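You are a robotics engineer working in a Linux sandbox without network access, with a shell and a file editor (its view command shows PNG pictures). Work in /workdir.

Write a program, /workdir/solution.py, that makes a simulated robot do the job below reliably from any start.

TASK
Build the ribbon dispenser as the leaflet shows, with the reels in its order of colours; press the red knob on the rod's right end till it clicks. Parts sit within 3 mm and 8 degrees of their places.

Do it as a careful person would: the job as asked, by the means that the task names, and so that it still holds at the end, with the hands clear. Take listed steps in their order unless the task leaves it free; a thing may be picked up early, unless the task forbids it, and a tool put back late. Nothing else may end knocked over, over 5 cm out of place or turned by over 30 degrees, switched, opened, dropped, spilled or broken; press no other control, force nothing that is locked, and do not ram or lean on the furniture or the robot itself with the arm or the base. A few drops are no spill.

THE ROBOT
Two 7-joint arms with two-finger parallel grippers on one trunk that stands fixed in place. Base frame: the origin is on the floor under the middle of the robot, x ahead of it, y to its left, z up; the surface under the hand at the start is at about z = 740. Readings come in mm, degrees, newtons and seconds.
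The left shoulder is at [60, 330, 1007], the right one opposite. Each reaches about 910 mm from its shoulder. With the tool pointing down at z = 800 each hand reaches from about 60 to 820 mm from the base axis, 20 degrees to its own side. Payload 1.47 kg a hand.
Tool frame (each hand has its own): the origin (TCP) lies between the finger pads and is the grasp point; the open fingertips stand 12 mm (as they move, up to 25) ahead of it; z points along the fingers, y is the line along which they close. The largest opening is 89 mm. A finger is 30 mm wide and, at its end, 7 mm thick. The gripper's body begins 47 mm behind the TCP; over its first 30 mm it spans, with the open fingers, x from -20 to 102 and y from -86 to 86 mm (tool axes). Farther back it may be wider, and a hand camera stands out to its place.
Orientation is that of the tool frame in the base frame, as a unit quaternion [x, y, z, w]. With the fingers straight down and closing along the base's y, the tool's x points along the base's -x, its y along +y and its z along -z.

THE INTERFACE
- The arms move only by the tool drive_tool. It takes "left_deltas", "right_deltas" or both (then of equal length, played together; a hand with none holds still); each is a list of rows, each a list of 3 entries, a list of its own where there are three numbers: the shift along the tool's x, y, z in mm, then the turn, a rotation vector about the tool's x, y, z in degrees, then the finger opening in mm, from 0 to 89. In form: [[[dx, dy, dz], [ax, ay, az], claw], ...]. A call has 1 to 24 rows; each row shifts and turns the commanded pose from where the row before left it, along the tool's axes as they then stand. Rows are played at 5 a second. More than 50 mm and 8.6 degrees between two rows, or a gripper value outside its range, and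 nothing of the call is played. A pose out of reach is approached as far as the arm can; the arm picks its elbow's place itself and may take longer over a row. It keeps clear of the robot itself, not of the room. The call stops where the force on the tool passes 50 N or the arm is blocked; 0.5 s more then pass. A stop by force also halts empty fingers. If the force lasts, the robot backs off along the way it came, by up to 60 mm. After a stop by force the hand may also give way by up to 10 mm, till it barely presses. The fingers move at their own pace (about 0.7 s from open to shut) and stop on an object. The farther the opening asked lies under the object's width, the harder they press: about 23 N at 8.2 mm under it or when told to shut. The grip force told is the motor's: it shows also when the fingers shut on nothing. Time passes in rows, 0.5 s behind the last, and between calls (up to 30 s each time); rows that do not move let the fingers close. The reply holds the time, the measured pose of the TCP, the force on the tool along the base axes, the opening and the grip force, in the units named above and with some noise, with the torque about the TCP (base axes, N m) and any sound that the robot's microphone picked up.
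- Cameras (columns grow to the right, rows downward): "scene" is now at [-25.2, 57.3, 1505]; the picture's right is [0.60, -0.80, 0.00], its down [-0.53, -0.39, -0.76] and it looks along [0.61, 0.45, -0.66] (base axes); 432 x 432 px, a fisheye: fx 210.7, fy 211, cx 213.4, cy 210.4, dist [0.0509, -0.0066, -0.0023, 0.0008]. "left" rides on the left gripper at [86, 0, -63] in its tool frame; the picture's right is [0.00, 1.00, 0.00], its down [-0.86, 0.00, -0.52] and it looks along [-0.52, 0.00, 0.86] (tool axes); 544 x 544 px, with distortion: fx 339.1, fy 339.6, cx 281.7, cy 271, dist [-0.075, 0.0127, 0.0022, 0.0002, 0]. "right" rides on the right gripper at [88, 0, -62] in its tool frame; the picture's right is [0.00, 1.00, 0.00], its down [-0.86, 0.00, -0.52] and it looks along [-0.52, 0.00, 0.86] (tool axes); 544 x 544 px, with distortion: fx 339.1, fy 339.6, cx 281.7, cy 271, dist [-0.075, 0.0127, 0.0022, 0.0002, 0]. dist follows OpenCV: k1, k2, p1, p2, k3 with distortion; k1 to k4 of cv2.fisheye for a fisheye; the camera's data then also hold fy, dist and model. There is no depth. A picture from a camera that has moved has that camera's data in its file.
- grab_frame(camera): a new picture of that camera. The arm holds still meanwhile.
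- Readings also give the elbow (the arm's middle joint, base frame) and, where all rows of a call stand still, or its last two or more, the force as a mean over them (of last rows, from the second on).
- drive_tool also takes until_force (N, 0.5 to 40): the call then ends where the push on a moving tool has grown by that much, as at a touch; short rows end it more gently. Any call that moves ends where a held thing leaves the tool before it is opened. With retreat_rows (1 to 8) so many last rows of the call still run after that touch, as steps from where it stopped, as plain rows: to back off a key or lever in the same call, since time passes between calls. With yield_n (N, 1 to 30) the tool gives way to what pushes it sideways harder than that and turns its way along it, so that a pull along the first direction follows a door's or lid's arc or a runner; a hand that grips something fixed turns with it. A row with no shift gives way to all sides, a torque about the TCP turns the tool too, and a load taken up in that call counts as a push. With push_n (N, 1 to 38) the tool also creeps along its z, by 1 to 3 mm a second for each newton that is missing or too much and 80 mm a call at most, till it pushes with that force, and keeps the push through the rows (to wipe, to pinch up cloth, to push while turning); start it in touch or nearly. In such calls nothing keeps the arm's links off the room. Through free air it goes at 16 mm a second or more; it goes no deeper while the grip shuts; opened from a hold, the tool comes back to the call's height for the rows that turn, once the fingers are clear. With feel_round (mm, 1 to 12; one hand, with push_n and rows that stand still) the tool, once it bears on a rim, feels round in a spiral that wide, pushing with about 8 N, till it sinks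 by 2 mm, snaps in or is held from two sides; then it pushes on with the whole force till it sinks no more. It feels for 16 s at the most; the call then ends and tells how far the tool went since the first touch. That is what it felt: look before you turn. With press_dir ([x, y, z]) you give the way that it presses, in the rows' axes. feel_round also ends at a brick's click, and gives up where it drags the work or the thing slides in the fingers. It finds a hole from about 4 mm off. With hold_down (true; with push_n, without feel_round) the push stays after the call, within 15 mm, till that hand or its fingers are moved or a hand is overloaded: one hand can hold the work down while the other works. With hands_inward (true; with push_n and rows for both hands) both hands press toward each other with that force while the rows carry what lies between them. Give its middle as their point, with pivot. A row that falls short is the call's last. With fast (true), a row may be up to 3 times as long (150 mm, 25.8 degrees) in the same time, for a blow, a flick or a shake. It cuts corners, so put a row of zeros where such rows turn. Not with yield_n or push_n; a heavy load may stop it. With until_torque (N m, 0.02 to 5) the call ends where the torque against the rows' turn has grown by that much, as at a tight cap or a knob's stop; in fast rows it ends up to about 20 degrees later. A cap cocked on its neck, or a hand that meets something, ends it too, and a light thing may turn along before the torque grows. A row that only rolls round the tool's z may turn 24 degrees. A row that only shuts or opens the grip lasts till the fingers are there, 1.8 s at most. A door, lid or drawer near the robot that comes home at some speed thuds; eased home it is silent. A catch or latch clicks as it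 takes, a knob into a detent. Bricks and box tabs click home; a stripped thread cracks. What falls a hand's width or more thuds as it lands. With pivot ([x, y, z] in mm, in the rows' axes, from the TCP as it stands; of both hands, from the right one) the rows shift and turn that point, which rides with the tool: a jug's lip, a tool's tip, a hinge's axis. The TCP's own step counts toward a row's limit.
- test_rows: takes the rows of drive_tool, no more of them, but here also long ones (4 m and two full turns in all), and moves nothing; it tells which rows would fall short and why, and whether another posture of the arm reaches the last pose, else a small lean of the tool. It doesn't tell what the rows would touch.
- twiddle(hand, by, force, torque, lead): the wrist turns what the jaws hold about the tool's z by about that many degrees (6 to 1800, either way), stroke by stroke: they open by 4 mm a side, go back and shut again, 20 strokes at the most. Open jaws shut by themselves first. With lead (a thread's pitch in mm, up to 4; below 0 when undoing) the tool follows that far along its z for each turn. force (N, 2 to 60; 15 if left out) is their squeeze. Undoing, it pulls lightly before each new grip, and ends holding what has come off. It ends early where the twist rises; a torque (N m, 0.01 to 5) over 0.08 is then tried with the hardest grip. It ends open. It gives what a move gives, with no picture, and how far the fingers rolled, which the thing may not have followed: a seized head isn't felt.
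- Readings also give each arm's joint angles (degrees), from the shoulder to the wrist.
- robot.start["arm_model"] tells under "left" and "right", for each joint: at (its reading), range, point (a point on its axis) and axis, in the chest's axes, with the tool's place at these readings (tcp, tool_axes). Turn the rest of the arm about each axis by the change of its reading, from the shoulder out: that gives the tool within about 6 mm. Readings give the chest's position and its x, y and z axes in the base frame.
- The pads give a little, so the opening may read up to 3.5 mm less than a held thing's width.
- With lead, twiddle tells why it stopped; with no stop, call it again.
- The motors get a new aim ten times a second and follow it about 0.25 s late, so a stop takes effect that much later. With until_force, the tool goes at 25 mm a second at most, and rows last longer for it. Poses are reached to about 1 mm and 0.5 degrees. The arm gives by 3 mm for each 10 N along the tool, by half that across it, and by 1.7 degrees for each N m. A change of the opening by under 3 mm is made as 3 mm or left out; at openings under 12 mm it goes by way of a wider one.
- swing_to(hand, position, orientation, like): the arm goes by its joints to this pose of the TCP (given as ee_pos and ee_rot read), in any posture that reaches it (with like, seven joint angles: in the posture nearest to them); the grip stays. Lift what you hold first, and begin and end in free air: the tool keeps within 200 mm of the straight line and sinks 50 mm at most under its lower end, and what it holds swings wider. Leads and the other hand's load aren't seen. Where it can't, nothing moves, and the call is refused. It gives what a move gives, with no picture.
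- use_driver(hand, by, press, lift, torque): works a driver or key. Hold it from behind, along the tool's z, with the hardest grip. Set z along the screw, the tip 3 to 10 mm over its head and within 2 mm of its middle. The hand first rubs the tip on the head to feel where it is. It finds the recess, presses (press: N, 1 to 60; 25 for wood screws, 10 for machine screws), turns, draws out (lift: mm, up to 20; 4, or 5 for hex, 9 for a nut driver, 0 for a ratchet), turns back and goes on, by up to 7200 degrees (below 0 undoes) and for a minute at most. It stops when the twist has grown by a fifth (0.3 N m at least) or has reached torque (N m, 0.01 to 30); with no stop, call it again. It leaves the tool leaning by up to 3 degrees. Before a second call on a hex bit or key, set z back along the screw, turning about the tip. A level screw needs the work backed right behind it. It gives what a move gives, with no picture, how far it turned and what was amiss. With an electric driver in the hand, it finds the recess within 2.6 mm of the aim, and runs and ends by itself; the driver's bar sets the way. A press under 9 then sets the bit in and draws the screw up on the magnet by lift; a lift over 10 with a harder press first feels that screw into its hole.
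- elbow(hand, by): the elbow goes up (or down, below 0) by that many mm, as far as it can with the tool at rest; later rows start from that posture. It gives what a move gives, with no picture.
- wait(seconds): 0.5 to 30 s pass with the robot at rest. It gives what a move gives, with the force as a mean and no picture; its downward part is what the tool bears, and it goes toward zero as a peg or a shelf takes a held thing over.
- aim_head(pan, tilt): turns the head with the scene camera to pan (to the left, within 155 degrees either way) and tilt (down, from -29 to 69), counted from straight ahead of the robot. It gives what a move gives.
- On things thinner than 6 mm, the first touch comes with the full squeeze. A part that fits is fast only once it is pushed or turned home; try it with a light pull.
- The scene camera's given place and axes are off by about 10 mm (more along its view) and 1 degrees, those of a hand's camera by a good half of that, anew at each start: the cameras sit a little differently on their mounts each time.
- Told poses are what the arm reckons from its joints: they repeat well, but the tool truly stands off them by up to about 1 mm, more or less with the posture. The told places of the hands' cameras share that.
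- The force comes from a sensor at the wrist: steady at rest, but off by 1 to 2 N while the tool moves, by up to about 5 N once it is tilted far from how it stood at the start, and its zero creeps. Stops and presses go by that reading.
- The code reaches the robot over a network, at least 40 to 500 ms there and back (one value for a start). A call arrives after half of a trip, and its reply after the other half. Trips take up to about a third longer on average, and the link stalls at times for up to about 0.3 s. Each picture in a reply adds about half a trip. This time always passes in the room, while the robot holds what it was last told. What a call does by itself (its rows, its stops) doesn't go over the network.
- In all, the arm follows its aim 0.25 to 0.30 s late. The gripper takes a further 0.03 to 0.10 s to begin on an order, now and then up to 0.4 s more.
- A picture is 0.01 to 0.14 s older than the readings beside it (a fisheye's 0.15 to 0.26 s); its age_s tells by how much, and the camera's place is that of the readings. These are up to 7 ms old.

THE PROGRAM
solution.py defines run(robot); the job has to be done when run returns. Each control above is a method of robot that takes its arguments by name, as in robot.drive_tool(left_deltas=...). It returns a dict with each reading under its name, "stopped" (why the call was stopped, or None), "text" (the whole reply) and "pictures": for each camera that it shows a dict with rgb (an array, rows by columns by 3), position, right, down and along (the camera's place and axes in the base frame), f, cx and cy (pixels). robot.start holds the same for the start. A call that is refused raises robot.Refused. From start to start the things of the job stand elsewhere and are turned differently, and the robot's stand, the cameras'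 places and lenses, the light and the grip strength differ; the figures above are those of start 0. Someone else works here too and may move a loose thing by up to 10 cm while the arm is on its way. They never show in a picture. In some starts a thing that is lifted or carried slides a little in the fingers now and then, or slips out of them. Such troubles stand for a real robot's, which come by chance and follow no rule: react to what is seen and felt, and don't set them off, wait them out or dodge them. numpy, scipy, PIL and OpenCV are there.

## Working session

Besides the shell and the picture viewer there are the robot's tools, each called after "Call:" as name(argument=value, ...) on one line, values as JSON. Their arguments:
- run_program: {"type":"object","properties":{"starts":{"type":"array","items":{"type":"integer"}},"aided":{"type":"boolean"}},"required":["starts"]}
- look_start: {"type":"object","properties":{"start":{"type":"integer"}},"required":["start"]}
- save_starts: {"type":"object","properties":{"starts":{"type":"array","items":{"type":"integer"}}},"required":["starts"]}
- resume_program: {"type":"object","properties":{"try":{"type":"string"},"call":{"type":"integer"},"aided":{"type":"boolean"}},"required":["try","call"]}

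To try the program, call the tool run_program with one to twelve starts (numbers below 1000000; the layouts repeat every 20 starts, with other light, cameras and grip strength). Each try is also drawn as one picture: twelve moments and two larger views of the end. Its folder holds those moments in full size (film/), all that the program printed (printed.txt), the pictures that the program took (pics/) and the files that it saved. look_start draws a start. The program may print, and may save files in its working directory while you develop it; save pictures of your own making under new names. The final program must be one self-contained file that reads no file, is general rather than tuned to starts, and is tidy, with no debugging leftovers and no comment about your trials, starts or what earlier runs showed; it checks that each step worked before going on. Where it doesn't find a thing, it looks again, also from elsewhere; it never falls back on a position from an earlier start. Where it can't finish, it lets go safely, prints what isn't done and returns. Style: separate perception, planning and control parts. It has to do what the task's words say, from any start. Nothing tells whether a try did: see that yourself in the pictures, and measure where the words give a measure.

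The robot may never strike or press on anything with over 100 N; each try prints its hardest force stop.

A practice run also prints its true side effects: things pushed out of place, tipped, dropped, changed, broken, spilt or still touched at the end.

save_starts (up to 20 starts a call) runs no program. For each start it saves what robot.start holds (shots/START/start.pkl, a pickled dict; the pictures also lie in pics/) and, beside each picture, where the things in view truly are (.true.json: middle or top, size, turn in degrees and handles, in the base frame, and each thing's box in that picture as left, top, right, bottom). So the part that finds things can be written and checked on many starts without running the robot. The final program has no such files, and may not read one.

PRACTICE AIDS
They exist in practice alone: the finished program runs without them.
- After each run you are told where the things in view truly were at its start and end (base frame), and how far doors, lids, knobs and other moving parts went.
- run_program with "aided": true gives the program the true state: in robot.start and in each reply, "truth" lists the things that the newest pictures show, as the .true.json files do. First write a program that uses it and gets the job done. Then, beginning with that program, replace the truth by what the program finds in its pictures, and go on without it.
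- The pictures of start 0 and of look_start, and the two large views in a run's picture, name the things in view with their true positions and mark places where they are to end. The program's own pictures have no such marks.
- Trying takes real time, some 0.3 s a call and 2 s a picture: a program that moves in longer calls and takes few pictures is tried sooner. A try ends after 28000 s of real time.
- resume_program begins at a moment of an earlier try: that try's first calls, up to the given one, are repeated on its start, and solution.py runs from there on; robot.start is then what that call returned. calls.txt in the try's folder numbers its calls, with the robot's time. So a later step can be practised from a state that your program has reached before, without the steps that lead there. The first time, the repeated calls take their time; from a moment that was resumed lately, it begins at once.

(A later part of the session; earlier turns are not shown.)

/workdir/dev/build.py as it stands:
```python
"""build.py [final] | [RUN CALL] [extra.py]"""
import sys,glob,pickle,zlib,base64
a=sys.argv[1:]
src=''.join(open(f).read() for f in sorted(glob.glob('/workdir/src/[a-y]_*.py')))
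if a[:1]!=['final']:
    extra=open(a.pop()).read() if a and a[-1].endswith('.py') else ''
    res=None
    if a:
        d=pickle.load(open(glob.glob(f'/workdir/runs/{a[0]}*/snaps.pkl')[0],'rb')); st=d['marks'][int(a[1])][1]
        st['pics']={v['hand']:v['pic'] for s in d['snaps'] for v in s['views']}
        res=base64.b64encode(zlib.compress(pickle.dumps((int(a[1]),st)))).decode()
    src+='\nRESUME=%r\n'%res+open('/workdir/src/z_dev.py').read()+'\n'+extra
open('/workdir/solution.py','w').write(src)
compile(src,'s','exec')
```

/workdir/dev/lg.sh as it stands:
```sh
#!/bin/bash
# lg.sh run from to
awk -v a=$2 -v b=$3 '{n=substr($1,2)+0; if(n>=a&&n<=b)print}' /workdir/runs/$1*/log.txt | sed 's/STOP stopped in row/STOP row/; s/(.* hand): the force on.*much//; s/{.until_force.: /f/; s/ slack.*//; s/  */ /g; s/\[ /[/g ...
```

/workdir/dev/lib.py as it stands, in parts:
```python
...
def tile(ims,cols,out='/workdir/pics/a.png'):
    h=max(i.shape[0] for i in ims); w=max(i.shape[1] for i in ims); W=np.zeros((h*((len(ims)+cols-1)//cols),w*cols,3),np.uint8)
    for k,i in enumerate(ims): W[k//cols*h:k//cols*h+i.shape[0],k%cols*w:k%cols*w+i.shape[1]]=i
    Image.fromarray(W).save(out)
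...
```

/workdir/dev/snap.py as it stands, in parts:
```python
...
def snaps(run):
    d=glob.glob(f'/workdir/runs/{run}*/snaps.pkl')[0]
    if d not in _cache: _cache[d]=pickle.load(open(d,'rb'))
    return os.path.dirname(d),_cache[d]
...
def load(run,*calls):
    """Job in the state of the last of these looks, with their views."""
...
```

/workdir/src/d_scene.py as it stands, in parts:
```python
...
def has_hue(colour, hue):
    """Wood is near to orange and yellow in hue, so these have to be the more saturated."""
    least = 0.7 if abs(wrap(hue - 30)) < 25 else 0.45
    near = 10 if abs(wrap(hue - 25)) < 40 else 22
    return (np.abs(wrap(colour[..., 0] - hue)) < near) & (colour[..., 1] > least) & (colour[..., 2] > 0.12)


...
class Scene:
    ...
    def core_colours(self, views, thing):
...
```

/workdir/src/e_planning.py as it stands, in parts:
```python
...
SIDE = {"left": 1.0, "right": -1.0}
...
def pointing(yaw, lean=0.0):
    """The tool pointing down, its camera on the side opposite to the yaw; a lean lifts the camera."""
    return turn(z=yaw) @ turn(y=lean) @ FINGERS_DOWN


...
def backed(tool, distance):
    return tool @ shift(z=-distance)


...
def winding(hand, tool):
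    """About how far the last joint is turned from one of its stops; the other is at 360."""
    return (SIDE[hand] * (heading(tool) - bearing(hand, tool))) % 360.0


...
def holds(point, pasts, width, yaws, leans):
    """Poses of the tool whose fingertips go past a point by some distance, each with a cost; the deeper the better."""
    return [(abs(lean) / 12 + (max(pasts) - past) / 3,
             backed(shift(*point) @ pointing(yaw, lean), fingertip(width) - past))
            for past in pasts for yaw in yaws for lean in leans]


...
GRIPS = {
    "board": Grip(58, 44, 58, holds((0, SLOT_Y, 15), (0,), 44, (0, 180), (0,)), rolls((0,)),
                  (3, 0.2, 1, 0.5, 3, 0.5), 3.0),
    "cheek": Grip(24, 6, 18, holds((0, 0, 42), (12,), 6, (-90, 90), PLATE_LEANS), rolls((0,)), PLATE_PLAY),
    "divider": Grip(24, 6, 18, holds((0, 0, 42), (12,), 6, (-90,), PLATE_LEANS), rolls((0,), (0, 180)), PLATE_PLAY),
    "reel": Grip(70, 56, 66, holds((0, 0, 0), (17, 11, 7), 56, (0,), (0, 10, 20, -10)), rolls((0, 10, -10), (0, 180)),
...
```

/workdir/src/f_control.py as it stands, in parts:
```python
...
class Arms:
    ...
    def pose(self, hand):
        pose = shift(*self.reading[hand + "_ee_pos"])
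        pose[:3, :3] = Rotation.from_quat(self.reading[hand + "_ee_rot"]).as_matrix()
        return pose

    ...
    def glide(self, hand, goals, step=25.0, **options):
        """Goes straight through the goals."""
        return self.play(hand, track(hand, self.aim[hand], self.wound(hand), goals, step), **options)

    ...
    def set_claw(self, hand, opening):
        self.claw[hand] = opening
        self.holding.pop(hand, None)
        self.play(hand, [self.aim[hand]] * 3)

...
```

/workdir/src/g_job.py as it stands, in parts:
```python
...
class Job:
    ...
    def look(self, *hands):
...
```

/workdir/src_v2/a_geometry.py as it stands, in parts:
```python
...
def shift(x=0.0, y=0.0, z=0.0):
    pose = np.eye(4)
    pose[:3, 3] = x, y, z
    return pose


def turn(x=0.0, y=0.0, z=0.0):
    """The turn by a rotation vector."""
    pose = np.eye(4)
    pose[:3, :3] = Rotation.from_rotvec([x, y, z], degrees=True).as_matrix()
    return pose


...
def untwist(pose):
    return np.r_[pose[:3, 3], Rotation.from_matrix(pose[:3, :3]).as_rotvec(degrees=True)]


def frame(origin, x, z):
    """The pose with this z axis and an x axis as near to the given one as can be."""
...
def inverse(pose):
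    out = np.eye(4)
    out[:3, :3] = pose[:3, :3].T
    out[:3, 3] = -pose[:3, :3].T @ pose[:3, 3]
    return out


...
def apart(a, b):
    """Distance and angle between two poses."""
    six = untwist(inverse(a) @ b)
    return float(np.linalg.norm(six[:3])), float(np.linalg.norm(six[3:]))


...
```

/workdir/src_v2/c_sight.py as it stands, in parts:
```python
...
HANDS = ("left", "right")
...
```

View /workdir/runs/015_start28/film.png

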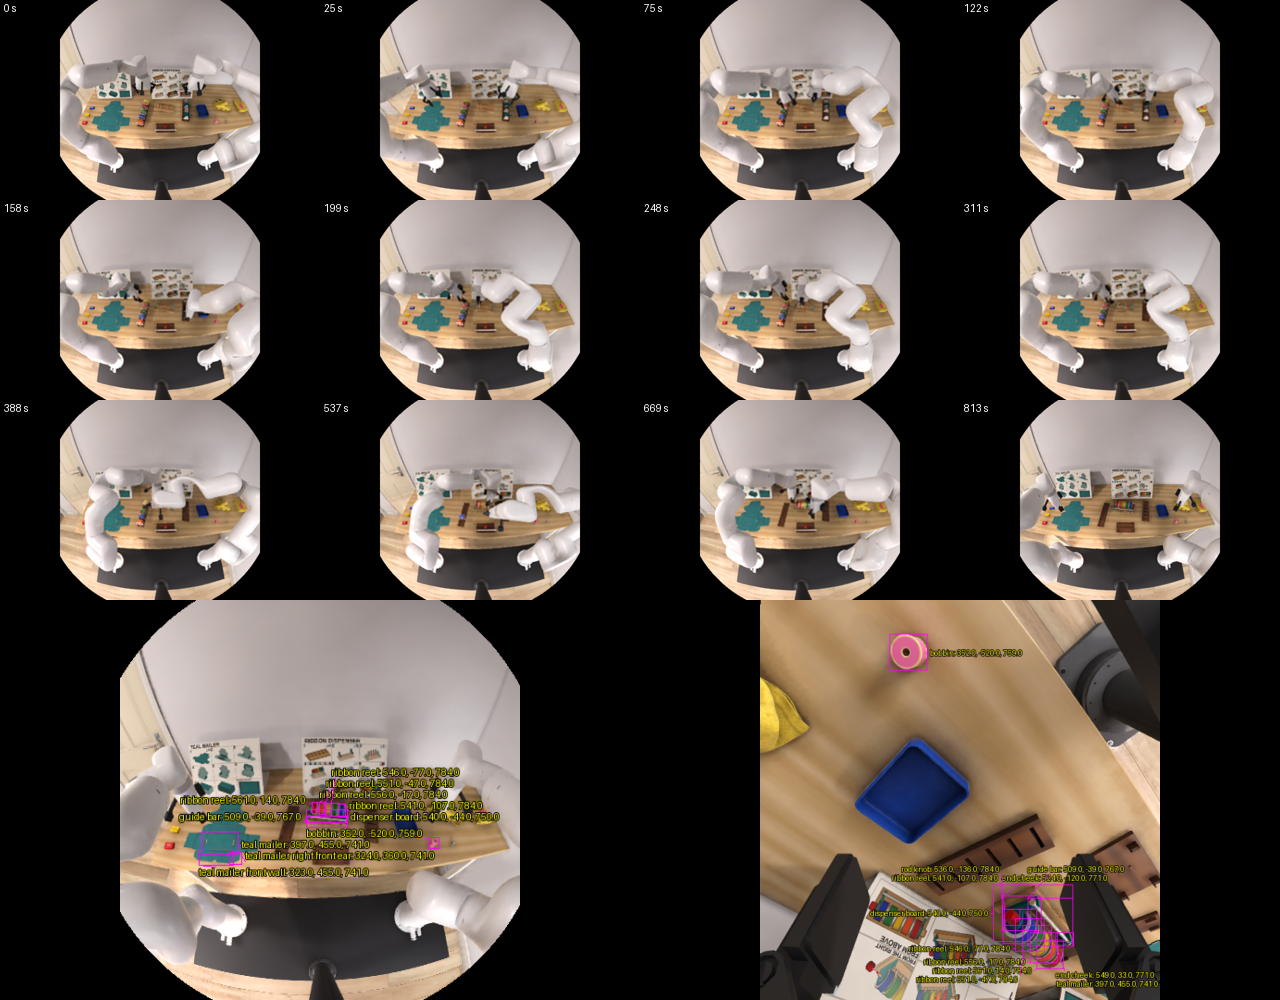

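```bash
cd /workdir; dev/lg.sh 015_start22 218 230; echo; dev/lg.sh 015_start26 196 210; echo; dev/lg.sh 015_start25 255 276; echo; dev/lg.sh 015_start28 345 400
```

```text
[218 423] l 10 p [360.4 228.2 804.1] e [-0. -0. -0.4 0. -0. -0. ] F [-0.2 0.34 -0.62] w 55.7 
[219 424] l 3 p [360.5 228.5 820.5] e [0.1 0.3 0.3 0. -0. -0. ] F [-0.2 0.3 -0.9] w 55.7 
[219 424] route left short inf
[220 428] r 15 p [369.1 -420.8 979.7] e [-0.9 -0.8 -0.3 0. 0.4 0.2] F [-0.1 0.4 -0.3] w 88.8 
[221 434] l 22 p [488.8 25.5 858. ] e [-1.1 0. 0.5 -0.1 -0.1 0.2] F [-0.16 0.29 -1.07] w 55.7 
[222 436] l 5 f4.0} p [489.9 25.7 839.8] e [0. 0.2 0.3 -0.1 -0.1 0.2] F [-0.6 0.3 -0.7] w 55.7 
[223 440] r 16 p [280.5 1. 975.2] e [3.8 -23.1 -2.1 2.5 1.7 3.3] F [-0.1 -0.2 -0.1] w 88.8 STOP the pose is out of reach
[224 441] r 3 p [281. 0.5 975.2] e [0.5 -0.5 -30. 0. -0. -0. ] F [0.1 -0.5 -0.3] w 88.8 STOP the pose is out of reach
[225 442] r 3 p [281. 0.5 975.2] e [4.3 -23.6 -2.1 2.5 1.7 3.3] F [0.1 -0.3 -0.1] w 88.8 STOP the pose is out of reach
[226 443] r 3 p [281. 0.5 975.2] e [0. 0. -30. 0. -0. -0.] F [0. -0.4 -0.4] w 88.8 STOP the pose is out of reach
[227 444] r 3 p [281. 0.5 975.2] e [4.3 -23.6 -2.1 2.5 1.7 3.3] F [0.1 -0.5 -0.2] w 88.8 STOP the pose is out of reach
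[228 445] r 3 p [281. 0.5 975.2] e [0. 0. -30. 0. -0. -0.] F [0.1 -0.4 -0.2] w 88.8 STOP the pose is out of reach
[228 445] end real 846 cpu 63

[196 349] l 21 p [620.3 87.2 863.1] e [0.3 0.2 -0.7 -0.3 -0. 0.2] F [-0.35 0.13 -0.72] w 55.6 
[197 350] l 5 f4.0} p [620.1 87.4 845.7] e [0.1 0.4 -0.1 -0.2 -0.2 -0.2] F [-0.7 0.2 -0.6] w 55.6 
[199 357] r 35 p [433.8 -102.4 957.3] e [-34. -168. 11.4 34.5 9.4 69.9] F [0.2 0. -0.4] w 88.8 STOP the pose is out of reach
[200 358] r 3 p [434.4 -102.4 987.6] e [0.6 0. 0.3 -0. -0. -0. ] F [0.1 0. -0.3] w 88.8 
[201 359] r 14 p [436.4 -91.2 985.1] e [-31.4 -156.8 39.2 32.9 9. 65.3] F [0.1 0. -0.2] w 88.8 STOP the pose is out of reach
[202 360] r 3 p [435.7 -92.2 1014.7] e [-0.7 -1. -0.4 0. 0.1 -0.3] F [0.1 0.2 -0.5] w 88.8 
[203 361] r 13 p [438.2 -78.8 1009.2] e [-29.6 -144.4 63.3 30.7 8.5 59.9] F [0.3 0.1 -0.6] w 88.8 STOP the pose is out of reach
[204 362] r 3 p [438.8 -78.9 1039.8] e [0.6 -0.1 0.6 0. 0. 0. ] F [0.1 0.1 -0.4] w 88.8 
[204 362] end real 707 cpu 51

[255 478] l 10 p [562.4 208.8 804.8] e [0.5 -0.2 0.3 -0. -0. -0. ] F [0.1 -0.52 0.21] w 55.5 
[256 479] l 3 p [561.5 208.9 820. ] e [-0.8 0. -0.7 -0. -0. -0. ] F [0.1 -0.4 0.1] w 55.5 
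[256 479] route left short inf
[257 483] r 15 p [370. -420.5 979.9] e [0. -0.5 -0.2 0.1 -0.1 0.1] F [-0.2 0.5 0.4] w 88.8 
[258 489] l 20 p [506.5 68.3 857.9] e [0.2 0.5 0.3 -0.2 -0. 0.1] F [1.13 -0.65 0.15] w 55.5 
[259 490] l 5 f4.0} p [505.8 67.8 839.1] e [-0.5 0. -0.5 -0.2 -0. 0.1] F [1. -0.5 0.5] w 55.5 
[260 495] r 18 p [334. 20.2 958.8] e [-0.5 0.2 -0.4 -0. 0.1 0.2] F [-0.04 1.69 0.8 ] w 88.8 
[262 495] follow [261, 262] board True [494.1 68.5 740.1] yaw -89.3 moved [-0.12 -1.17 0.06] agree 0.77
[262 495] gauge [261, 262] reel True [0.73 -0. 1.26 -0. 0.7 -0.03] agree 0.32 0.84
[263 497] l 2 f4.0} p [505.3 69.4 839.4] e [0.5 0.7 0.6 0.1 -0.1 0. ] F [1. -0.6 0.4] w 55.5 
[264 501] l 18 f4.0} p [504.9 67.3 787.4] e [0.1 -1.5 2.6 0.1 -0.1 0. ] F [1.1 -0.4 1.1] w 55.5 STOP row 18 (left hand): the force on the tool changed by as muc
[265 501] follow [265] board True [495.3 68.5 740.1] yaw -89.1 moved [0.07 1.2 0.09] agree 0.77
[266 503] l 3 p [504.8 67.3 787.4] e [-0.1 -0.5 0. 0. -0. 0. ] F [0.92 -0.63 0.67] w 66.0 
[267 505] l 6 p [504.3 59.7 837.4] e [-0.7 0.3 0.7 -0.1 -0.1 -0. ] F [0.7 -0.5 0.6] w 66.0 
[268 505] follow [268] board True [495.6 68.5 740.1] yaw -89.1 moved [0.01 0.24 -0. ] agree 0.72
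[268 505] sees [268] reel False [-0.28 -0.12 -0.07 0. 0.32 -0.08] agree 0.36
[268 505] route right short inf
[269 509] l 12 p [370.2 419.7 980.4] e [0.2 -0.3 0.3 0. 0.1 0.2] F [0.3 -0.7 0.8] w 66.0 
[270 511] r 6 p [374.2 3.6 1003.4] e [-0.3 -0.4 -0.1 -0.2 -0. 0.1] F [-0.19 0.82 0.44] w 88.8 
[271 511] follow [271] board True [493.9 68.2 740.1] yaw -89.5 moved [0.19 -1.67 -0.31] agree 0.67
[271 511] sees [271] reel False [0.65 -0.04 -0.03 0. 0.17 -1.3 ] agree 0.60
[272 514] r 6 p [448.5 61.2 939.8] e [0.7 -0.4 -0.2 0.2 0. 0. ] F [0.1 0.93 0.11] w 88.8 
[273 514] follow [273] board True [493.7 68.3 740.1] yaw -89.4 moved [-0.04 -0.15 0.04] agree 0.71
[273 514] sees [273] reel False [0.89 -0.07 0.04 0. 0.83 -1.4 ] agree 0.72
[273 514] == recover reel real 984 cpu 76
[274 518] r 14 p [369.2 -420.1 979.5] e [-0.8 -0.1 -0.6 -0.2 0.1 -0.2] F [0. 0.8 0. ] w 88.8 
[276 526] l 32 p [502.3 29.3 922.2] e [1.4 0.6 0. -0.2 0.2 -0.4] F [0.25 -0.37 0.41] w 88.8 

[345 691] r 3 p [340. -57.2 813.4] e [0.2 0.2 0.3 0. -0. 0. ] F [-1.4 0.2 0.1] w 21.6 
[346 695] r 12 p [527.1 -194.1 826.8] e [0.3 -0.2 -1. 0. 0.2 -0.2] F [-0.8 0.06 0.35] w 21.6 
[347 697] r 5 f4.0} p [526.5 -193.4 810. ] e [-0.3 0.5 0.2 -0.1 0.2 0.3] F [-1.1 0.1 0.3] w 21.6 
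[348 699] l 7 p [518.8 -68.4 920.1] e [0.1 -0.5 -0.5 0.1 0. -0.1] F [-0.1 -0.04 0.41] w 88.4 
[350 699] follow [349, 350] board True [537.4 -44.3 739.8] yaw -99.1 moved [-0.42 -1.84 -0.12] agree 0.65
[350 699] gauge [349, 350] knob True [-0.96 -0.03 -0.44 -0. -0.24 -0.11] agree 0.58 0.55
[351 703] r 7 f4.0} p [528.6 -169.6 799.9] e [-0.3 -0.8 0.1 -0.2 -0.1 -0.2] F [-1.2 0.3 0.4] w 21.6 
[352 705] l 7 p [568.5 79.3 839.2] e [0.2 0.5 0.1 0.1 0.1 -0. ] F [0.05 0.2 -0.35] w 0.0 
[353 707] l 3 p [568.5 79.1 839.3] e [0.1 -0.1 0.1 0. 0. -0. ] F [-0.26 -0.26 -0.17] w 0.0 
[354 711] l 17 f6} p [566.3 67.6 794.3] e [-0.1 0.6 0.2 0.1 0.1 -0. ] F [-0.2 -0.1 0.2] w 0.0 
[355 714] r 13 f6} p [531.8 -147.3 799.4] e [-0.5 0.2 -0.4 -0.2 -0.1 -0.2] F [-1.1 0.3 0.1] w 21.6 
[356 716] r 3 p [531.8 -147.4 799.4] e [-0.1 -0. -0.1 -0.1 -0. 0.5] F [-0.89 0.34 0.2 ] w 35.6 
[357 718] r 4 p [527.5 -176.8 800.5] e [0.1 -0.2 0.5 0.3 0.3 -0.2] F [-0.9 0.6 0.2] w 35.6 
[357 718] == press_knob real 1325 cpu 88
[358 719] l 3 p [566.3 67.7 794.4] e [-0. 0.3 0.2 0. 0. -0. ] F [-0.09 -0.15 0.07] w 0.0 
[359 721] l 8 f6} p [566.8 66.7 793.7] e [0.4 -0.3 -0.4 -0. -0. -0. ] F [0. 0.2 0. ] w 0.0 
[360 723] r 3 p [527.5 -177. 800.6] e [0. -0.3 0.2 0.1 0.1 -0.1] F [-0.94 0.54 0.21] w 0.0 
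[361 725] r 7 f6} p [529.9 -163.3 794. ] e [0.4 -0.2 -0.1 -0.1 0.2 0.1] F [-0.8 -0.2 0.3] w 0.0 
[362 727] both 10 [567.6 66. 794. ] [-0.13 8.33 1.99] [530.7 -161.9 793.9] [-2.99 -8.03 2.07] None snaps 0
[363 729] both 15 [568.1 65.9 794.3] [-0.29 14.19 3.42] [531.4 -161.7 793.8] [-4.61 -13.57 3.78] None snaps 0
[364 731] both 20 [569. 65.7 794.3] [-0.68 19.19 5.18] [532. -160.9 794.1] [-5.99 -18.14 5.26] None snaps 1
[365 734] both None [567.7 71.6 793.5] [0.1 -0.2 -0.4] [529.2 -168.6 794.1] [-0.9 0.8 0.3] None snaps 1
[366 736] l 8 p [569.6 81.3 843.8] e [0.3 -0.2 0.3 -0.2 -0.1 0. ] F [0. -0.1 0. ] w 0.0 
[367 739] r 8 p [527.2 -178.5 844. ] e [-0.4 -0. -0.1 0.2 -0. -0. ] F [-1. 0.5 0.4] w 0.0 
[369 749] r 36 p [478.9 -117. 939.4] e [0.3 -0.3 -0.5 0.1 0.1 0. ] F [-1. 0.53 0.22] w 88.9 
[371 749] follow [371] board True [537.5 -44.5 739.8] yaw -99.3 moved [0.12 0.12 -0.19] agree 0.66
[371 749] sees [371] knob True [0.67 -0.14 -0.15 -0. 0.24 0.06] agree 0.60
[371 749] grasp left bar cost 5.9 way [0. 0. 180.] hold [0. 0. 0.]
[371 749] grasp right bar cost 5.9 way [0. 0. 0.] hold [0. 0. 0.]
[371 749] == lower_in bar real 1394 cpu 90
[371 749] grasp left bar cost 5.9 way [0. 0. 180.] hold [0. 0. 0.]
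[371 749] route left short inf
[372 753] r 10 p [369.9 -420.2 979.6] e [-0.1 -0.2 -0.2 -0.1 0.1 0. ] F [-0.9 0.6 0.3] w 88.9 
[373 759] l 24 p [306.5 -48. 854.1] e [-0.5 0.5 -0.2 0.2 -0.2 0.2] F [-0.07 -0.01 -0.09] w 88.9 
[374 759] follow [374] rod holder True [340.1 -49.2 739.8] yaw -91.6 moved [-1.01 0.43 -0.14] agree 0.60
[374 759] sees [374] bar True [-0.46 -0.55 -0.12 0. -0.11 -0.27] agree 0.46
[375 762] l 8 p [307. -47.1 800.9] e [-0.6 0.6 -0.3 0.2 0. -0.1] F [0.1 0. 0.1] w 22.4 
[376 762] follow [376] rod holder True [340.3 -49.2 739.8] yaw -91.5 moved [0.04 0.19 0.11] agree 0.66
[376 762] sees [376] bar True [-0.5 -0.41 -0.1 0. -0.04 -0.47] agree 0.52
[377 764] l 3 f4.0} p [308. -48.5 786.5] e [0.1 -0.7 -0.5 0.2 0. -0.2] F [0.4 0.1 0.2] w 22.4 
[378 764] follow [378] rod holder True [340.4 -49.2 739.8] yaw -91.6 moved [-0.07 0.12 -0.05] agree 0.61
[378 764] sees [378] bar True [-0.51 -0.37 0.07 0. 0.03 -0.24] agree 0.50
[379 766] l 2 p [308.3 -47.2 784.3] e [0.2 0.6 0.1 -0.3 0.2 -0. ] F [-0.1 0.1 0.4] w 22.4 
[380 767] l 2 p [308.2 -48. 783.9] e [0.1 -0.2 -0.3 -0.2 0.1 -0. ] F [-0.1 0. 0.1] w 22.4 
[381 768] l 2 f4.0} p [308. -48.1 784.9] e [-0.1 -0.3 0.7 0.2 -0.3 -0. ] F [0.4 -0.1 -0.2] w 22.4 
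[382 770] l 3 p [308. -48.1 784.7] e [-0. -0.1 0. 0. -0.1 0.5] F [0.3 -0.08 -0.21] w 7.7 
[383 773] l 10 p [307.9 -48.1 792. ] e [-0.1 -0. -0.7 0.1 -0.1 0.1] F [0.12 -0.15 -0.41] w 7.7 
[384 776] l 10 p [308. -47.4 805.4] e [0.1 0.7 -0.8 0. -0. 0. ] F [0.03 0.01 -0.11] w 7.7 
[385 777] l 3 p [308. -48.2 822.1] e [0. -0.6 0.5 0. -0. 0. ] F [-0.1 0. -0.2] w 7.7 
[387 785] l 29 p [473.9 -33.2 845.8] e [0.2 0.8 -0.7 0. -0.2 -0. ] F [0.36 0.59 0.43] w 7.7 
[388 787] l 5 f4.0} p [473.7 -33.8 829.1] e [-0. 0.2 0.6 -0. 0. -0.5] F [-0.1 0.3 -0.1] w 7.7 
[390 795] r 30 p [482.8 -142.1 927.6] e [-0.3 0.2 0.2 -0.3 0.1 -0.2] F [-0.74 0.36 0.24] w 88.9 
[392 795] follow [391, 392] board True [538. -44.6 739.8] yaw -99.1 moved [0.01 0.5 0.19] agree 0.67
[392 795] gauge [391, 392] bar True [0.22 0.02 -0.11 -0. 0.65 0.03] agree 0.65 0.49
[393 798] l 2 f4.0} p [473.7 -33.6 828.9] e [-0.6 -0.1 0.2 0.1 0. -0.2] F [0.1 0.3 0.2] w 7.7 
[394 802] l 19 f4.0} p [496.8 -37. 783.8] e [0.8 -0. 3.1 0.1 0. -0.2] F [0. 0.6 1.1] w 7.7 STOP row 19 (left hand): the force on the tool changed by as muc
[395 802] follow [395] board True [538.1 -45.5 739.8] yaw -99.5 moved [0.93 0.29 -0.33] agree 0.74
[396 804] l 3 p [496.8 -37. 783.8] e [0.2 -0. 0. 0. 0. -0.1] F [0.02 0.4 0.85] w 12.8 
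[397 806] l 6 p [468.5 -31.7 824.6] e [0. 0.5 -0.2 0. 0. -0. ] F [0.3 0.2 0. ] w 12.8 
[398 806] follow [398] board True [538.8 -45.7 739.8] yaw -99.0 moved [0.09 0.69 0.48] agree 0.72
[398 806] sees [398] bar True [-0.38 0.02 -0.07 0. -0.17 -0.16] agree 0.58
[399 811] l 14 p [369.9 420.3 979.8] e [-0.1 0.3 -0. 0. 0.1 -0.2] F [0. -0.3 0.2] w 12.8 
[400 813] r 9 p [370.2 -420.4 980.4] e [0.2 -0.4 0.6 -0.1 -0. -0.1] F [-1. 0.4 0.2] w 88.9 
[400 813] end real 1504 cpu 93
```

```bash
cd /workdir; cat > /tmp/a.py <<'EOF'
exec(open('/workdir/dev/snap.py').read())
J,views=load('015_start25',273); S=J.scene
print([(r.colour) for r in J.order])
for p in J.order:
    c=S.core_colours(views,p); 
    if len(c): print(p.colour,len(c),np.percentile(c,[10,30,50,70,90],axis=0).T.round(2).tolist(),has_hue(c,p.colour).mean())
v=views[0]; tile([v.rgb[::-1,::-1],v.balanced[::-1,::-1]],2)
for r in ('015_start22','015_start26'):
    d,D=snaps(r); st=list(D['marks'].values())[-1][1]; rd=st['reading']; print(rd['text'][-900:])
EOF
OMP_NUM_THREADS=1 python3 /tmp/a.py; grep -c . runs/015_start2*/log.txt; ls runs/015_start22 runs/015_start22/film
```

```text
[np.float64(359.0909118652344), np.float64(20.098520278930664), np.float64(46.20689010620117), np.float64(128.1818084716797), np.float64(228.18898010253906)]
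359.0909118652344 286 [[4.14, 339.09, 357.76, 358.12, 358.52], [0.12, 0.57, 0.81, 0.86, 0.88], [0.26, 0.58, 0.7, 0.75, 0.76]] 0.7272727272727273
20.098520278930664 296 [[17.59, 23.7, 26.39, 27.82, 30.08], [0.16, 0.79, 0.88, 0.92, 0.96], [0.55, 0.73, 0.76, 0.76, 0.76]] 0.6790540540540541
46.20689010620117 300 [[49.02, 60.0, 60.32, 60.38, 60.61], [0.64, 0.79, 0.92, 0.96, 0.98], [0.75, 0.76, 0.76, 0.77, 0.77]] 0.16333333333333333
128.1818084716797 300 [[117.6, 127.99, 129.15, 129.78, 207.0], [0.04, 0.17, 0.69, 0.74, 0.75], [0.39, 0.45, 0.48, 0.51, 0.77]] 0.61
228.18898010253906 175 [[227.43, 227.67, 227.84, 228.21, 231.24], [0.08, 0.84, 0.85, 0.86, 0.86], [0.53, 0.64, 0.67, 0.7, 0.77]] 0.8342857142857143
 25.4, 840.0]
left_ee_rot: [0.704, 0.705, 0.062, 0.063]
left_force: [-0.3, 0.2, -0.7]
left_moment: [-0.04, -0.06, -0.02]
left_gripper_width: 55.7
left_finger_force: 27.8
left_joint angles: [94.9, 30.5, -60.7, 120.7, 32.5, 39.4, 105.2]
left_elbow: [91.1, 155.8, 1246.2]
right_ee_pos: [281.0, 0.5, 975.2]
right_ee_rot: [0.031, 0.965, -0.012, 0.26]
right_force: [0.1, -0.4, -0.2]
right_moment: [0.05, -0.01, 0.0]
right_gripper_width: 88.8
right_finger_force: 0.1
right_joint angles: [133.7, -36.2, -52.4, 137.9, -60.0, 78.5, -68.7]
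right_elbow: [191.9, -408.0, 1261.8]
right hand out of reach, approached as far as the arm can: row 1 (row 1: the arm would meet the other arm; short by 15.0 mm and 0.0 degrees)
right joints allow a turn about the tool's z of: [90.0, -110.0]
chest position: [0.1, -0.2, 1006.9]
chest axes: [[1.0, 0.0, 0.0], [0.0, 1.0, 0.0], [0.0, 0.0, 1.0]]
head pan, tilt: [-13.1, 62.9]
t: 362.4
left_ee_pos: [620.0, 87.2, 845.9]
left_ee_rot: [0.652, 0.753, -0.066, -0.058]
left_force: [-0.2, 0.1, -0.7]
left_moment: [-0.01, -0.01, -0.01]
left_gripper_width: 55.6
left_finger_force: 27.7
left_joint angles: [59.2, 62.7, -67.6, 72.5, 57.2, 89.5, 93.5]
left_elbow: [239.9, 123.9, 1124.2]
right_ee_pos: [438.8, -78.9, 1039.8]
right_ee_rot: [0.486, 0.852, -0.096, 0.168]
right_force: [0.1, 0.1, -0.4]
right_moment: [-0.02, 0.0, 0.01]
right_gripper_width: 88.8
right_finger_force: 0.0
right_joint angles: [131.1, 28.2, -101.2, 109.4, 5.5, 75.8, -93.3]
right_elbow: [14.1, -198.9, 1269.9]
right joints allow a turn about the tool's z of: [20.0, -100.0]
chest position: [-0.1, -0.0, 1006.9]
chest axes: [[1.0, 0.0, 0.0], [0.0, 1.0, 0.0], [0.0, 0.0, 1.0]]
head pan, tilt: [-25.3, 41.4]
runs/015_start22/log.txt:276
runs/015_start25/log.txt:348
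runs/015_start26/log.txt:246
runs/015_start28/log.txt:479
runs/015_start22:
calls.txt
film
film.png
log.txt
pics
printed.txt
snaps.pkl
solution.py

runs/015_start22/film:
00_0s.png
01_18s.png
02_68s.png
03_91s.png
04_107s.png
05_139s.png
06_171s.png
07_216s.png
08_257s.png
09_306s.png
10_391s.png
11_445s.png
```

View /workdir/pics/a.png

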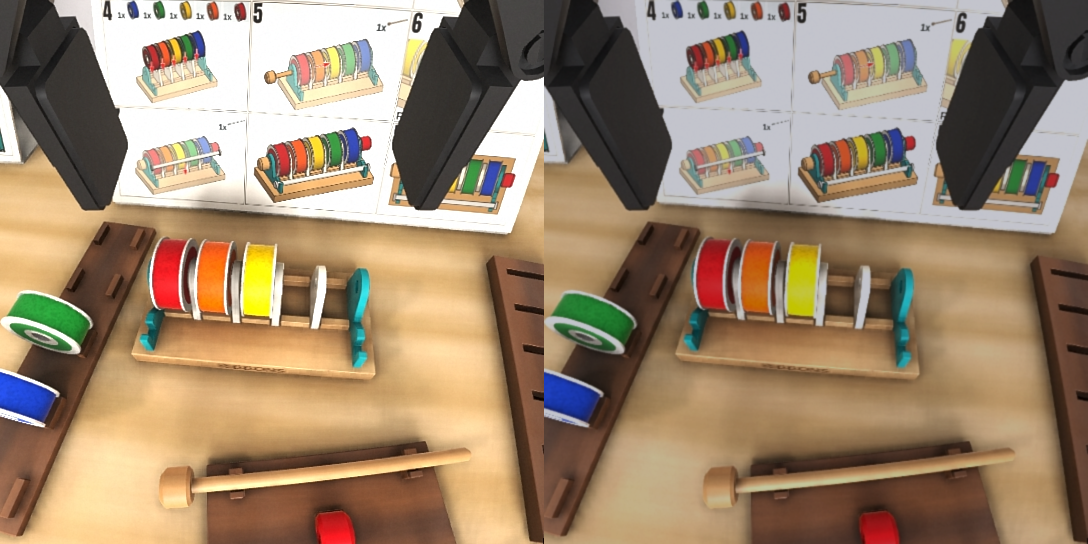

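```bash
cd /workdir; cat > /tmp/a.py <<'EOF'
exec(open('/workdir/dev/snap.py').read())
st=pickle.load(open('shots/0/start.pkl','rb')); m=st['arm_model']
for h in HANDS:
    print(h,{k:v for k,v in m[h].items() if k!='joints'} if isinstance(m[h],dict) else '')
    for j in (m[h]['joints'] if isinstance(m[h],dict) else m[h]): print('  ',j)
for r in ('015_start26','015_start22'):
  d,D=snaps(r)
  for s in D['snaps'][8::4]:
    rd=s['state']['reading']; print(s['call'],*[(np.round(rd[h+'_joint angles']).astype(int).tolist(),np.round(rd[h+'_elbow']).astype(int).tolist()) for h in HANDS])
EOF
OMP_NUM_THREADS=1 python3 /tmp/a.py
```

```text
left {'at': [-38.59, -15.88, -17.31, 121.91, -4.86, 73.33, 126.12], 'range': [[-175.0, 175.0], [-116.0, 118.0], [-175.0, 175.0], [-3.0, 181.0], [-175.0, 175.0], [-95.0, 178.0], [-175.0, 175.0]], 'point': [[60.0, 330.0, 0.0], [60.0, 330.0, 0.0], [-2.7, 280.0, 281.8], [25.3, 322.3, 295.5], [226.4, 609.1, 271.3], [226.4, 609.1, 271.3], [271.3, 670.5, 174.3]], 'axis': [[0.0, 0.0, -1.0], [-0.6238, 0.7816, 0.0], [0.2139, 0.1707, -0.9618], [-0.8192, 0.5677, -0.0814], [-0.5648, -0.7739, 0.2866], [-0.8078, 0.5894, -0.0003], [-0.0003, 0.0, 1.0]], 'slides': [False, False, False, False, False, False, False], 'tcp': [271.3, 670.5, 24.5], 'tool_axes': [[-1.0, 0.0, -0.0003], [0.0, 1.0, 0.0], [0.0003, 0.0, -1.0]]}Traceback (most recent call last):
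  File "/tmp/a.py", line 5, in <module>
    for j in (m[h]['joints'] if isinstance(m[h],dict) else m[h]): print('  ',j)
              ~~~~^^^^^^^^^^
KeyError: 'joints'
```

```bash
cd /workdir; cat > /tmp/a.py <<'EOF'
exec(open('/workdir/dev/snap.py').read())
st=pickle.load(open('shots/0/start.pkl','rb')); m=st['arm_model']; print(m['right'])
for r in ('015_start26','015_start22'):
  d,D=snaps(r)
  for s in D['snaps'][8::4]:
    rd=s['state']['reading']; print(s['call'],*[(np.round(rd[h+'_joint angles']).astype(int).tolist(),np.round(rd[h+'_elbow']).astype(int).tolist()) for h in HANDS])
EOF
OMP_NUM_THREADS=1 python3 /tmp/a.py
```

```text
{'at': [36.49, -9.12, 3.67, 107.38, 0.54, 81.67, -140.13], 'range': [[-175.0, 175.0], [-116.0, 118.0], [-175.0, 175.0], [-3.0, 181.0], [-175.0, 175.0], [-95.0, 178.0], [-175.0, 175.0]], 'point': [[60.0, -330.0, 0.0], [60.0, -330.0, 0.0], [22.7, -357.6, 289.3], [62.3, -324.1, 297.6], [329.8, -98.4, 325.0], [329.8, -98.4, 325.0], [388.1, -49.5, 228.0]], 'axis': [[0.0, 0.0, 1.0], [-0.5947, 0.804, 0.0], [-0.1274, -0.0942, 0.9874], [-0.6442, 0.7648, -0.0101], [0.7578, 0.6364, -0.144], [-0.6432, 0.7657, -0.0007], [0.0011, 0.0, -1.0]], 'slides': [False, False, False, False, False, False, False], 'tcp': [388.3, -49.5, 78.2], 'tool_axes': [[-1.0, -0.0027, -0.0011], [-0.0027, 1.0, 0.0], [0.0011, 0.0, -1.0]]}
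18 ([70, -29, -65, 126, -12, 74, -107], [61, 462, 1274]) ([118, 18, -112, 120, 28, 80, -144], [68, -242, 1291])
27 ([62, 75, -71, 67, 68, 79, 106], [237, 98, 1066]) ([118, 18, -112, 120, 28, 80, -144], [68, -242, 1291])
43 ([69, 65, -76, 73, 62, 85, 98], [205, 96, 1119]) ([94, 43, -76, 128, 55, 54, -91], [95, -117, 1212])
64 ([76, 51, -79, 97, 76, 78, 86], [165, 114, 1183]) ([66, 64, -70, 76, 60, 79, -10], [215, -103, 1120])
81 ([85, 37, -91, 127, 78, 68, 73], [127, 158, 1240]) ([78, 70, -72, 71, 64, 68, 5], [168, -66, 1093])
90 ([85, 37, -92, 127, 78, 68, 73], [127, 158, 1240]) ([105, 71, -96, 119, 58, 86, 92], [38, -51, 1108])
107 ([87, 38, -90, 125, 79, 66, 76], [122, 151, 1237]) ([78, 67, -71, 76, 62, 66, 1], [166, -69, 1105])
117 ([87, 38, -90, 125, 79, 66, 76], [122, 151, 1237]) ([90, 73, -89, 110, 62, 82, 89], [110, -49, 1091])
132 ([88, 39, -88, 124, 81, 65, 79], [117, 145, 1233]) ([80, 68, -68, 84, 67, 58, -5], [158, -63, 1097])
141 ([88, 39, -88, 124, 80, 65, 79], [117, 145, 1233]) ([82, 68, -83, 112, 72, 75, 80], [148, -65, 1109])
161 ([92, 42, -91, 116, 70, 69, 92], [107, 133, 1225]) ([66, 64, -66, 69, 56, 79, -1], [214, -101, 1117])
176 ([75, 44, -76, 101, 70, 74, 83], [166, 137, 1207]) ([65, 63, -66, 72, 56, 78, -5], [217, -104, 1120])
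185 ([62, 46, -66, 100, 45, 65, -18], [206, 154, 1197]) ([65, 62, -64, 72, 54, 77, -4], [217, -107, 1126])
18 ([7, -10, -11, 126, 12, 74, -128], [59, 340, 1304]) ([98, -30, -73, 122, -14, 75, -106], [129, -456, 1268])
26 ([34, 26, 6, 115, -4, 39, -87], [204, 229, 1247]) ([98, -30, -73, 122, -14, 75, -106], [129, -456, 1268])
45 ([70, 24, -36, 106, 17, 56, 117], [143, 193, 1258]) ([60, -25, -38, 168, -27, 35, -35], [45, -420, 1290])
64 ([136, -12, -104, 126, 11, 37, 118], [150, 345, 1290]) ([59, 16, -31, 120, 12, 48, 21], [148, -236, 1275])
80 ([77, -40, -70, 152, -20, 29, 134], [68, 513, 1242]) ([63, 32, -24, 97, 15, 54, 34], [168, -164, 1230])
89 ([77, -40, -70, 152, -20, 29, 134], [68, 512, 1242]) ([55, -46, -24, 169, -21, 56, 148], [-23, -487, 1246])
105 ([76, -35, -58, 146, -17, 39, 141], [69, 481, 1263]) ([68, 30, -32, 102, 19, 53, 28], [155, -168, 1238])
115 ([76, -35, -58, 146, -17, 39, 141], [69, 481, 1263]) ([60, -24, -40, 161, -24, 40, 140], [47, -421, 1290])
132 ([80, -31, -58, 144, -14, 36, 143], [82, 462, 1273]) ([70, 33, -34, 108, 25, 47, 21], [156, -158, 1230])
141 ([80, -31, -58, 144, -14, 36, 143], [82, 462, 1273]) ([71, -12, -54, 156, -18, 32, 134], [90, -373, 1300])
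160 ([110, -24, -84, 132, -5, 38, 124], [148, 418, 1277]) ([77, 26, -45, 112, 24, 52, 19], [134, -179, 1253])
175 ([120, -22, -90, 130, -3, 37, 125], [159, 397, 1280]) ([154, -36, -114, 115, -40, 56, 60], [251, -369, 1232])
184 ([123, -40, -99, 121, -47, 61, 39], [211, 465, 1225]) ([153, -34, -113, 116, -40, 55, 60], [245, -369, 1237])
201 ([162, -36, -123, 107, -27, 64, 140], [259, 350, 1228]) ([152, -36, -76, 130, -72, 73, -71], [226, -359, 1253])
212 ([85, -39, -70, 155, -48, 52, 45], [94, 503, 1246]) ([152, -36, -76, 130, -71, 73, -71], [225, -359, 1253])
```

```bash
cd /workdir; cat > /tmp/x.py <<'EOF'
def run(robot):
    J=Job(robot); A=J.arms
    def pr(n,r):
        print(n,'t',r.get('t'),[l for l in r['text'].split('\n') if not l.startswith(('t:','left_','right_','chest','head pan'))],*[(np.round(r[h+'_joint angles']).astype(int).tolist(),np.round(r[h+'_elbow']).astype(int).tolist()) for h in HANDS if h+'_elbow' in r])
    def rows(h,poses):
        leg=[A.aim[h]]+poses
        return {h+'_deltas':[[s[:3].tolist(),s[3:].tolist(),89] for s in (untwist(inverse(a)@b) for a,b in zip(leg,leg[1:]))]}
    def swing(h,p,**k):
        try:
            A.reading=robot.swing_to(hand=h,position=p[:3,3].tolist(),orientation=Rotation.from_matrix(p[:3,:3]).as_quat().tolist(),**k); A.aim[h]=A.pose(h); pr('swing '+h+str(np.round(apart(p,A.pose(h)),1)),A.reading)
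        except robot.Refused as e: print('refused',e)
    r=robot.test_rows(**rows('right',[shift(450,-100,950)@pointing(-60)])); print(r.keys(), r['text'])
    r=robot.test_rows(**rows('right',[shift(450,-100,950)@pointing(-60),shift(1100,-100,950)@pointing(-60),shift(300,640,1000)@pointing(-60)])); print(r.keys(),r['text'])
    def test(h,p):
        print('  test',h,robot.test_rows(**rows(h,p))['text'][:300])
    for tilt,gyaw in ((45,90),(45,-90),(20,90)):
        part=shift(430,0,930)@turn(z=90)@turn(y=-tilt)@shift(z=-30)     # x toward +y
        give=part@frame([3+20,0,2],[0,0,1 if gyaw>0 else -1],[-1,0,0])
        take=part@GRIPS['divider'].holds[0][1]
        if winding('right',take)<45 or winding('right',take)>315: take=take@turn(z=180)
        print('tilt',tilt,gyaw,'wind',winding('left',give),winding('right',take))
        swing('left',give); A.set_claw('left',44)
        swing('right',backed(take,100)); A.claw['right']=24
        test('right',[take])
        print(A.glide('right',[take],step=10)); pr('in',A.reading)
        J.look('left','right')
        A.glide('right',[backed(take,100)])
        for h in ('right','left'):
            swing(h,shift(370,SIDE[h]*420,980)@pointing(SIDE[h]*100),like=[0,0,0,110,0,70,-70]); 
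    A.reading=robot.elbow(hand='left',by=-80); pr('elbow',A.reading)
    A.reading=robot.elbow(hand='left',by=300); pr('elbow',A.reading)
EOF
python3 dev/build.py /tmp/x.py
```

```text
(no output)
```

Call:
run_program(starts=[0], aided=true)

```text
start 0: the program ran to its end; ended at 58 s after 34 calls; force stops 0; side effects: none; picture: runs/016_start0/film.png
truly, at the start (base frame, mm): dispenser board middle [458.0, 187.0, 750.0], turned 71.0 degrees; end cheek middle [352.0, -89.0, 771.0], turned -5.0 degrees; reel divider middle [316.0, -70.0, 771.0], turned -5.0 degrees; reel divider middle [392.0, -77.0, 771.0], turned -5.0 degrees; reel divider middle [429.0, -80.0, 771.0], turned -5.0 degrees; reel divider middle [505.0, -87.0, 771.0], turned -5.0 degrees; end cheek middle [466.0, -98.0, 771.0], turned -5.0 degrees; ribbon reel middle [527.0, 353.0, 778.0], turned -3.0 degrees; ribbon reel middle [365.0, 363.0, 778.0], turned 177.0 degrees; ribbon reel middle [581.0, 350.0, 778.0], turned 176.0 degrees; ribbon reel middle [473.0, 357.0, 778.0], turned 176.0 degrees; ribbon reel middle [419.0, 360.0, 778.0], turned 176.0 degrees; reel rod middle [309.0, 136.0, 764.0], turned -177.0 degrees; guide bar middle [245.0, 130.0, 764.0], turned -177.0 degrees; rod knob middle [277.0, 132.0, 759.0], turned -177.0 degrees; teal mailer front wall middle [273.0, 655.0, 741.0], turned to 0.0 degrees (shut 90.0, open 0.0)
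truly, at the end (base frame, mm): dispenser board middle [458.0, 187.0, 750.0], turned 71.0 degrees; end cheek middle [352.0, -89.0, 771.0], turned -5.0 degrees; reel divider middle [316.0, -70.0, 771.0], turned -5.0 degrees; reel divider middle [392.0, -77.0, 771.0], turned -5.0 degrees; reel divider middle [429.0, -80.0, 771.0], turned -5.0 degrees; reel divider middle [505.0, -87.0, 771.0], turned -5.0 degrees; end cheek middle [466.0, -98.0, 771.0], turned -5.0 degrees; ribbon reel middle [527.0, 353.0, 778.0], turned -3.0 degrees; ribbon reel middle [365.0, 363.0, 778.0], turned 177.0 degrees; ribbon reel middle [581.0, 350.0, 778.0], turned 176.0 degrees; ribbon reel middle [473.0, 357.0, 778.0], turned 176.0 degrees; ribbon reel middle [419.0, 360.0, 778.0], turned 176.0 degrees; reel rod middle [309.0, 136.0, 764.0], turned -177.0 degrees; guide bar middle [245.0, 130.0, 764.0], turned -177.0 degrees; thimble middle [292.0, -440.0, 751.0], turned 90.0 degrees; baby t-shirt middle [480.0, -465.0, 763.0], its own corners (two of the hem, then the upper outer ends) [[536.0, -513.0, 775.0], [384.0, -515.0, 742.0], [466.0, -369.0, 741.0], [555.0, -496.0, 767.0]], the middle of its top edge [546.0, -510.0, 742.0], 25% lying open
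truly, parts that move: teal mailer front wall turns from 90 (shut) to 0 (open) degrees: 0 at the start, 0 to 0 on the way, 0 at the end
, 37, -28], [223, 561, 1098]) ([7, -16, 7, 135, 54, 62, -13], [29, -327, 1303])
  test right every row is in reach
None
in t 11.7 ["right joints allow a turn about the tool's z of: [190.0, -150.0]"] ([115, -72, -86, 139, -56, 37, -28], [223, 561, 1098]) ([13, -6, 14, 136, 64, 46, -19], [79, -312, 1304])
swing right[0.9 0.2] t 15.9 [] ([115, -72, -86, 139, -56, 37, -28], [224, 561, 1098]) ([4, -31, -18, 142, -9, 68, -88], [-46, -353, 1284])
swing left[0.7 0.4] t 18.9 [] ([4, -32, -18, 142, -10, 68, -87], [-49, 354, 1283]) ([4, -31, -17, 142, -10, 68, -87], [-46, -353, 1284])
tilt 45 -90 wind 308.46453604696 220.18848007062405
swing left[0.3 0.4] t 22.7 [] ([20, -4, 5, 138, 65, 45, 68], [87, 315, 1303]) ([4, -31, -17, 142, -10, 68, -87], [-46, -353, 1284])
swing right[0.5 0.3] t 26.1 [] ([20, -4, 5, 138, 65, 45, 67], [87, 315, 1303]) ([6, -16, 8, 135, 54, 62, -14], [28, -326, 1303])
  test right every row is in reach
None
in t 29.0 ["right joints allow a turn about the tool's z of: [190.0, -150.0]"] ([20, -4, 5, 138, 65, 45, 67], [87, 315, 1303]) ([12, -6, 15, 136, 65, 46, -19], [79, -312, 1304])
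swing right[0.5 0.2] t 33.4 [] ([20, -4, 5, 138, 65, 45, 67], [87, 315, 1303]) ([4, -31, -17, 142, -9, 68, -88], [-46, -352, 1284])
swing left[0.5 0.3] t 37.2 [] ([4, -31, -18, 142, -10, 68, -87], [-49, 355, 1283]) ([4, -31, -17, 142, -9, 68, -88], [-46, -352, 1284])
tilt 20 90 wind 128.9242026293254 220.9931151180383
swing left[0.8 0.1] t 40.0 [] ([12, 6, 4, 140, 90, 65, -143], [138, 311, 1294]) ([4, -31, -17, 142, -9, 68, -88], [-46, -352, 1284])
swing right[0.6 0.2] t 44.1 [] ([12, 6, 4, 140, 90, 65, -143], [138, 311, 1294]) ([14, -11, 15, 119, 23, 64, 20], [52, -318, 1304])
  test right every row is in reach
None
in t 47.0 ["right joints allow a turn about the tool's z of: [150.0, -190.0]"] ([12, 6, 4, 140, 90, 65, -143], [138, 311, 1294]) ([16, -3, 19, 126, 23, 47, 21], [88, -304, 1302])
swing right[0.2 0.2] t 51.7 [] ([12, 6, 4, 140, 90, 65, -143], [138, 311, 1294]) ([5, -31, -18, 142, -10, 68, -87], [-47, -356, 1283])
swing left[0.3 0.3] t 54.4 [] ([4, -31, -18, 142, -10, 68, -88], [-48, 354, 1284]) ([5, -31, -18, 142, -10, 68, -87], [-47, -356, 1283])
elbow t 56.0 [] ([51, -54, -51, 139, -39, 83, -59], [-43, 525, 1207]) ([5, -31, -18, 142, -10, 68, -87], [-47, -356, 1283])
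elbow t 57.5 ['left hand out of reach, approached as far as the arm can: row 1'] ([8, -32, -21, 142, -11, 68, -86], [-49, 364, 1282]) ([5, -31, -18, 142, -10, 68, -87], [-47, -356, 1283])
```

```bash
cd /workdir; head -12 runs/016_start0/printed.txt | cut -c1-700; ls runs/016_start0/pics; python3 - <<'EOF'
exec(open('/workdir/dev/lib.py').read())
fs=sorted(f for f in glob.glob('/workdir/runs/016_start0/pics/*.png') if 'scene' not in f and not os.path.basename(f).startswith('000'))
tile([cv2.resize(np.array(Image.open(f).convert('RGB'))[::-1,::-1],None,fx=.6,fy=.6,interpolation=cv2.INTER_AREA) for f in fs[-6:]],3)
EOF
```

```text
dict_keys(['stopped', 'text', 'every row is in reach', 'truth', 'pictures']) every row is in reach
dict_keys(['stopped', 'text', 'right hand would fall short', 'truth', 'pictures']) right hand would fall short: row 2, 3 (row 2: the arm is stretched; short by 383.0 mm and 0.0 degrees; no clear posture reaches the last pose from here)
tilt 45 90 wind 128.46453604696 220.18848007062405
swing left[0.5 0.1] t 3.9 [] ([115, -73, -86, 139, -56, 37, -28], [224, 561, 1098]) ([36, -9, 4, 107, 0, 82, -140], [62, -324, 1305])
swing right[0.5 0.3] t 8.8 [] ([115, -72, -86, 139, -56, 37, -28], [223, 561, 1098]) ([7, -16, 7, 135, 54, 62, -13], [29, -327, 1303])
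  test right every row is in reach
None
in t 11.7 ["right joints allow a turn about the tool's z of: [190.0, -150.0]"] ([115, -72, -86, 139, -56, 37, -28], [223, 561, 1098]) ([13, -6, 14, 136, 64, 46, -19], [79, -312, 1304])
swing right[0.9 0.2] t 15.9 [] ([115, -72, -86, 139, -56, 37, -28], [224, 561, 1098]) ([4, -31, -18, 142, -9, 68, -88], [-46, -353, 1284])
swing left[0.7 0.4] t 18.9 [] ([4, -32, -18, 142, -10, 68, -87], [-49, 354, 1283]) ([4, -31, -17, 142, -10, 68, -87], [-46, -353, 1284])
tilt 45 -90 wind 308.46453604696 220.18848007062405
swing left[0.3 0.4] t 22.7 [] ([20, -4, 5, 138, 65, 45, 68], [87, 315, 1303]) ([4, -31, -17, 142, -10, 68, -87], [-46, -353, 1284])
000_left.json
000_left.png
000_right.json
000_right.png
000_scene.json
000_scene.png
010_left.json
010_left.png
011_right.json
011_right.png
023_left.json
023_left.png
024_right.json
024_right.png
035_left.json
035_left.png
036_right.json
036_right.png
```

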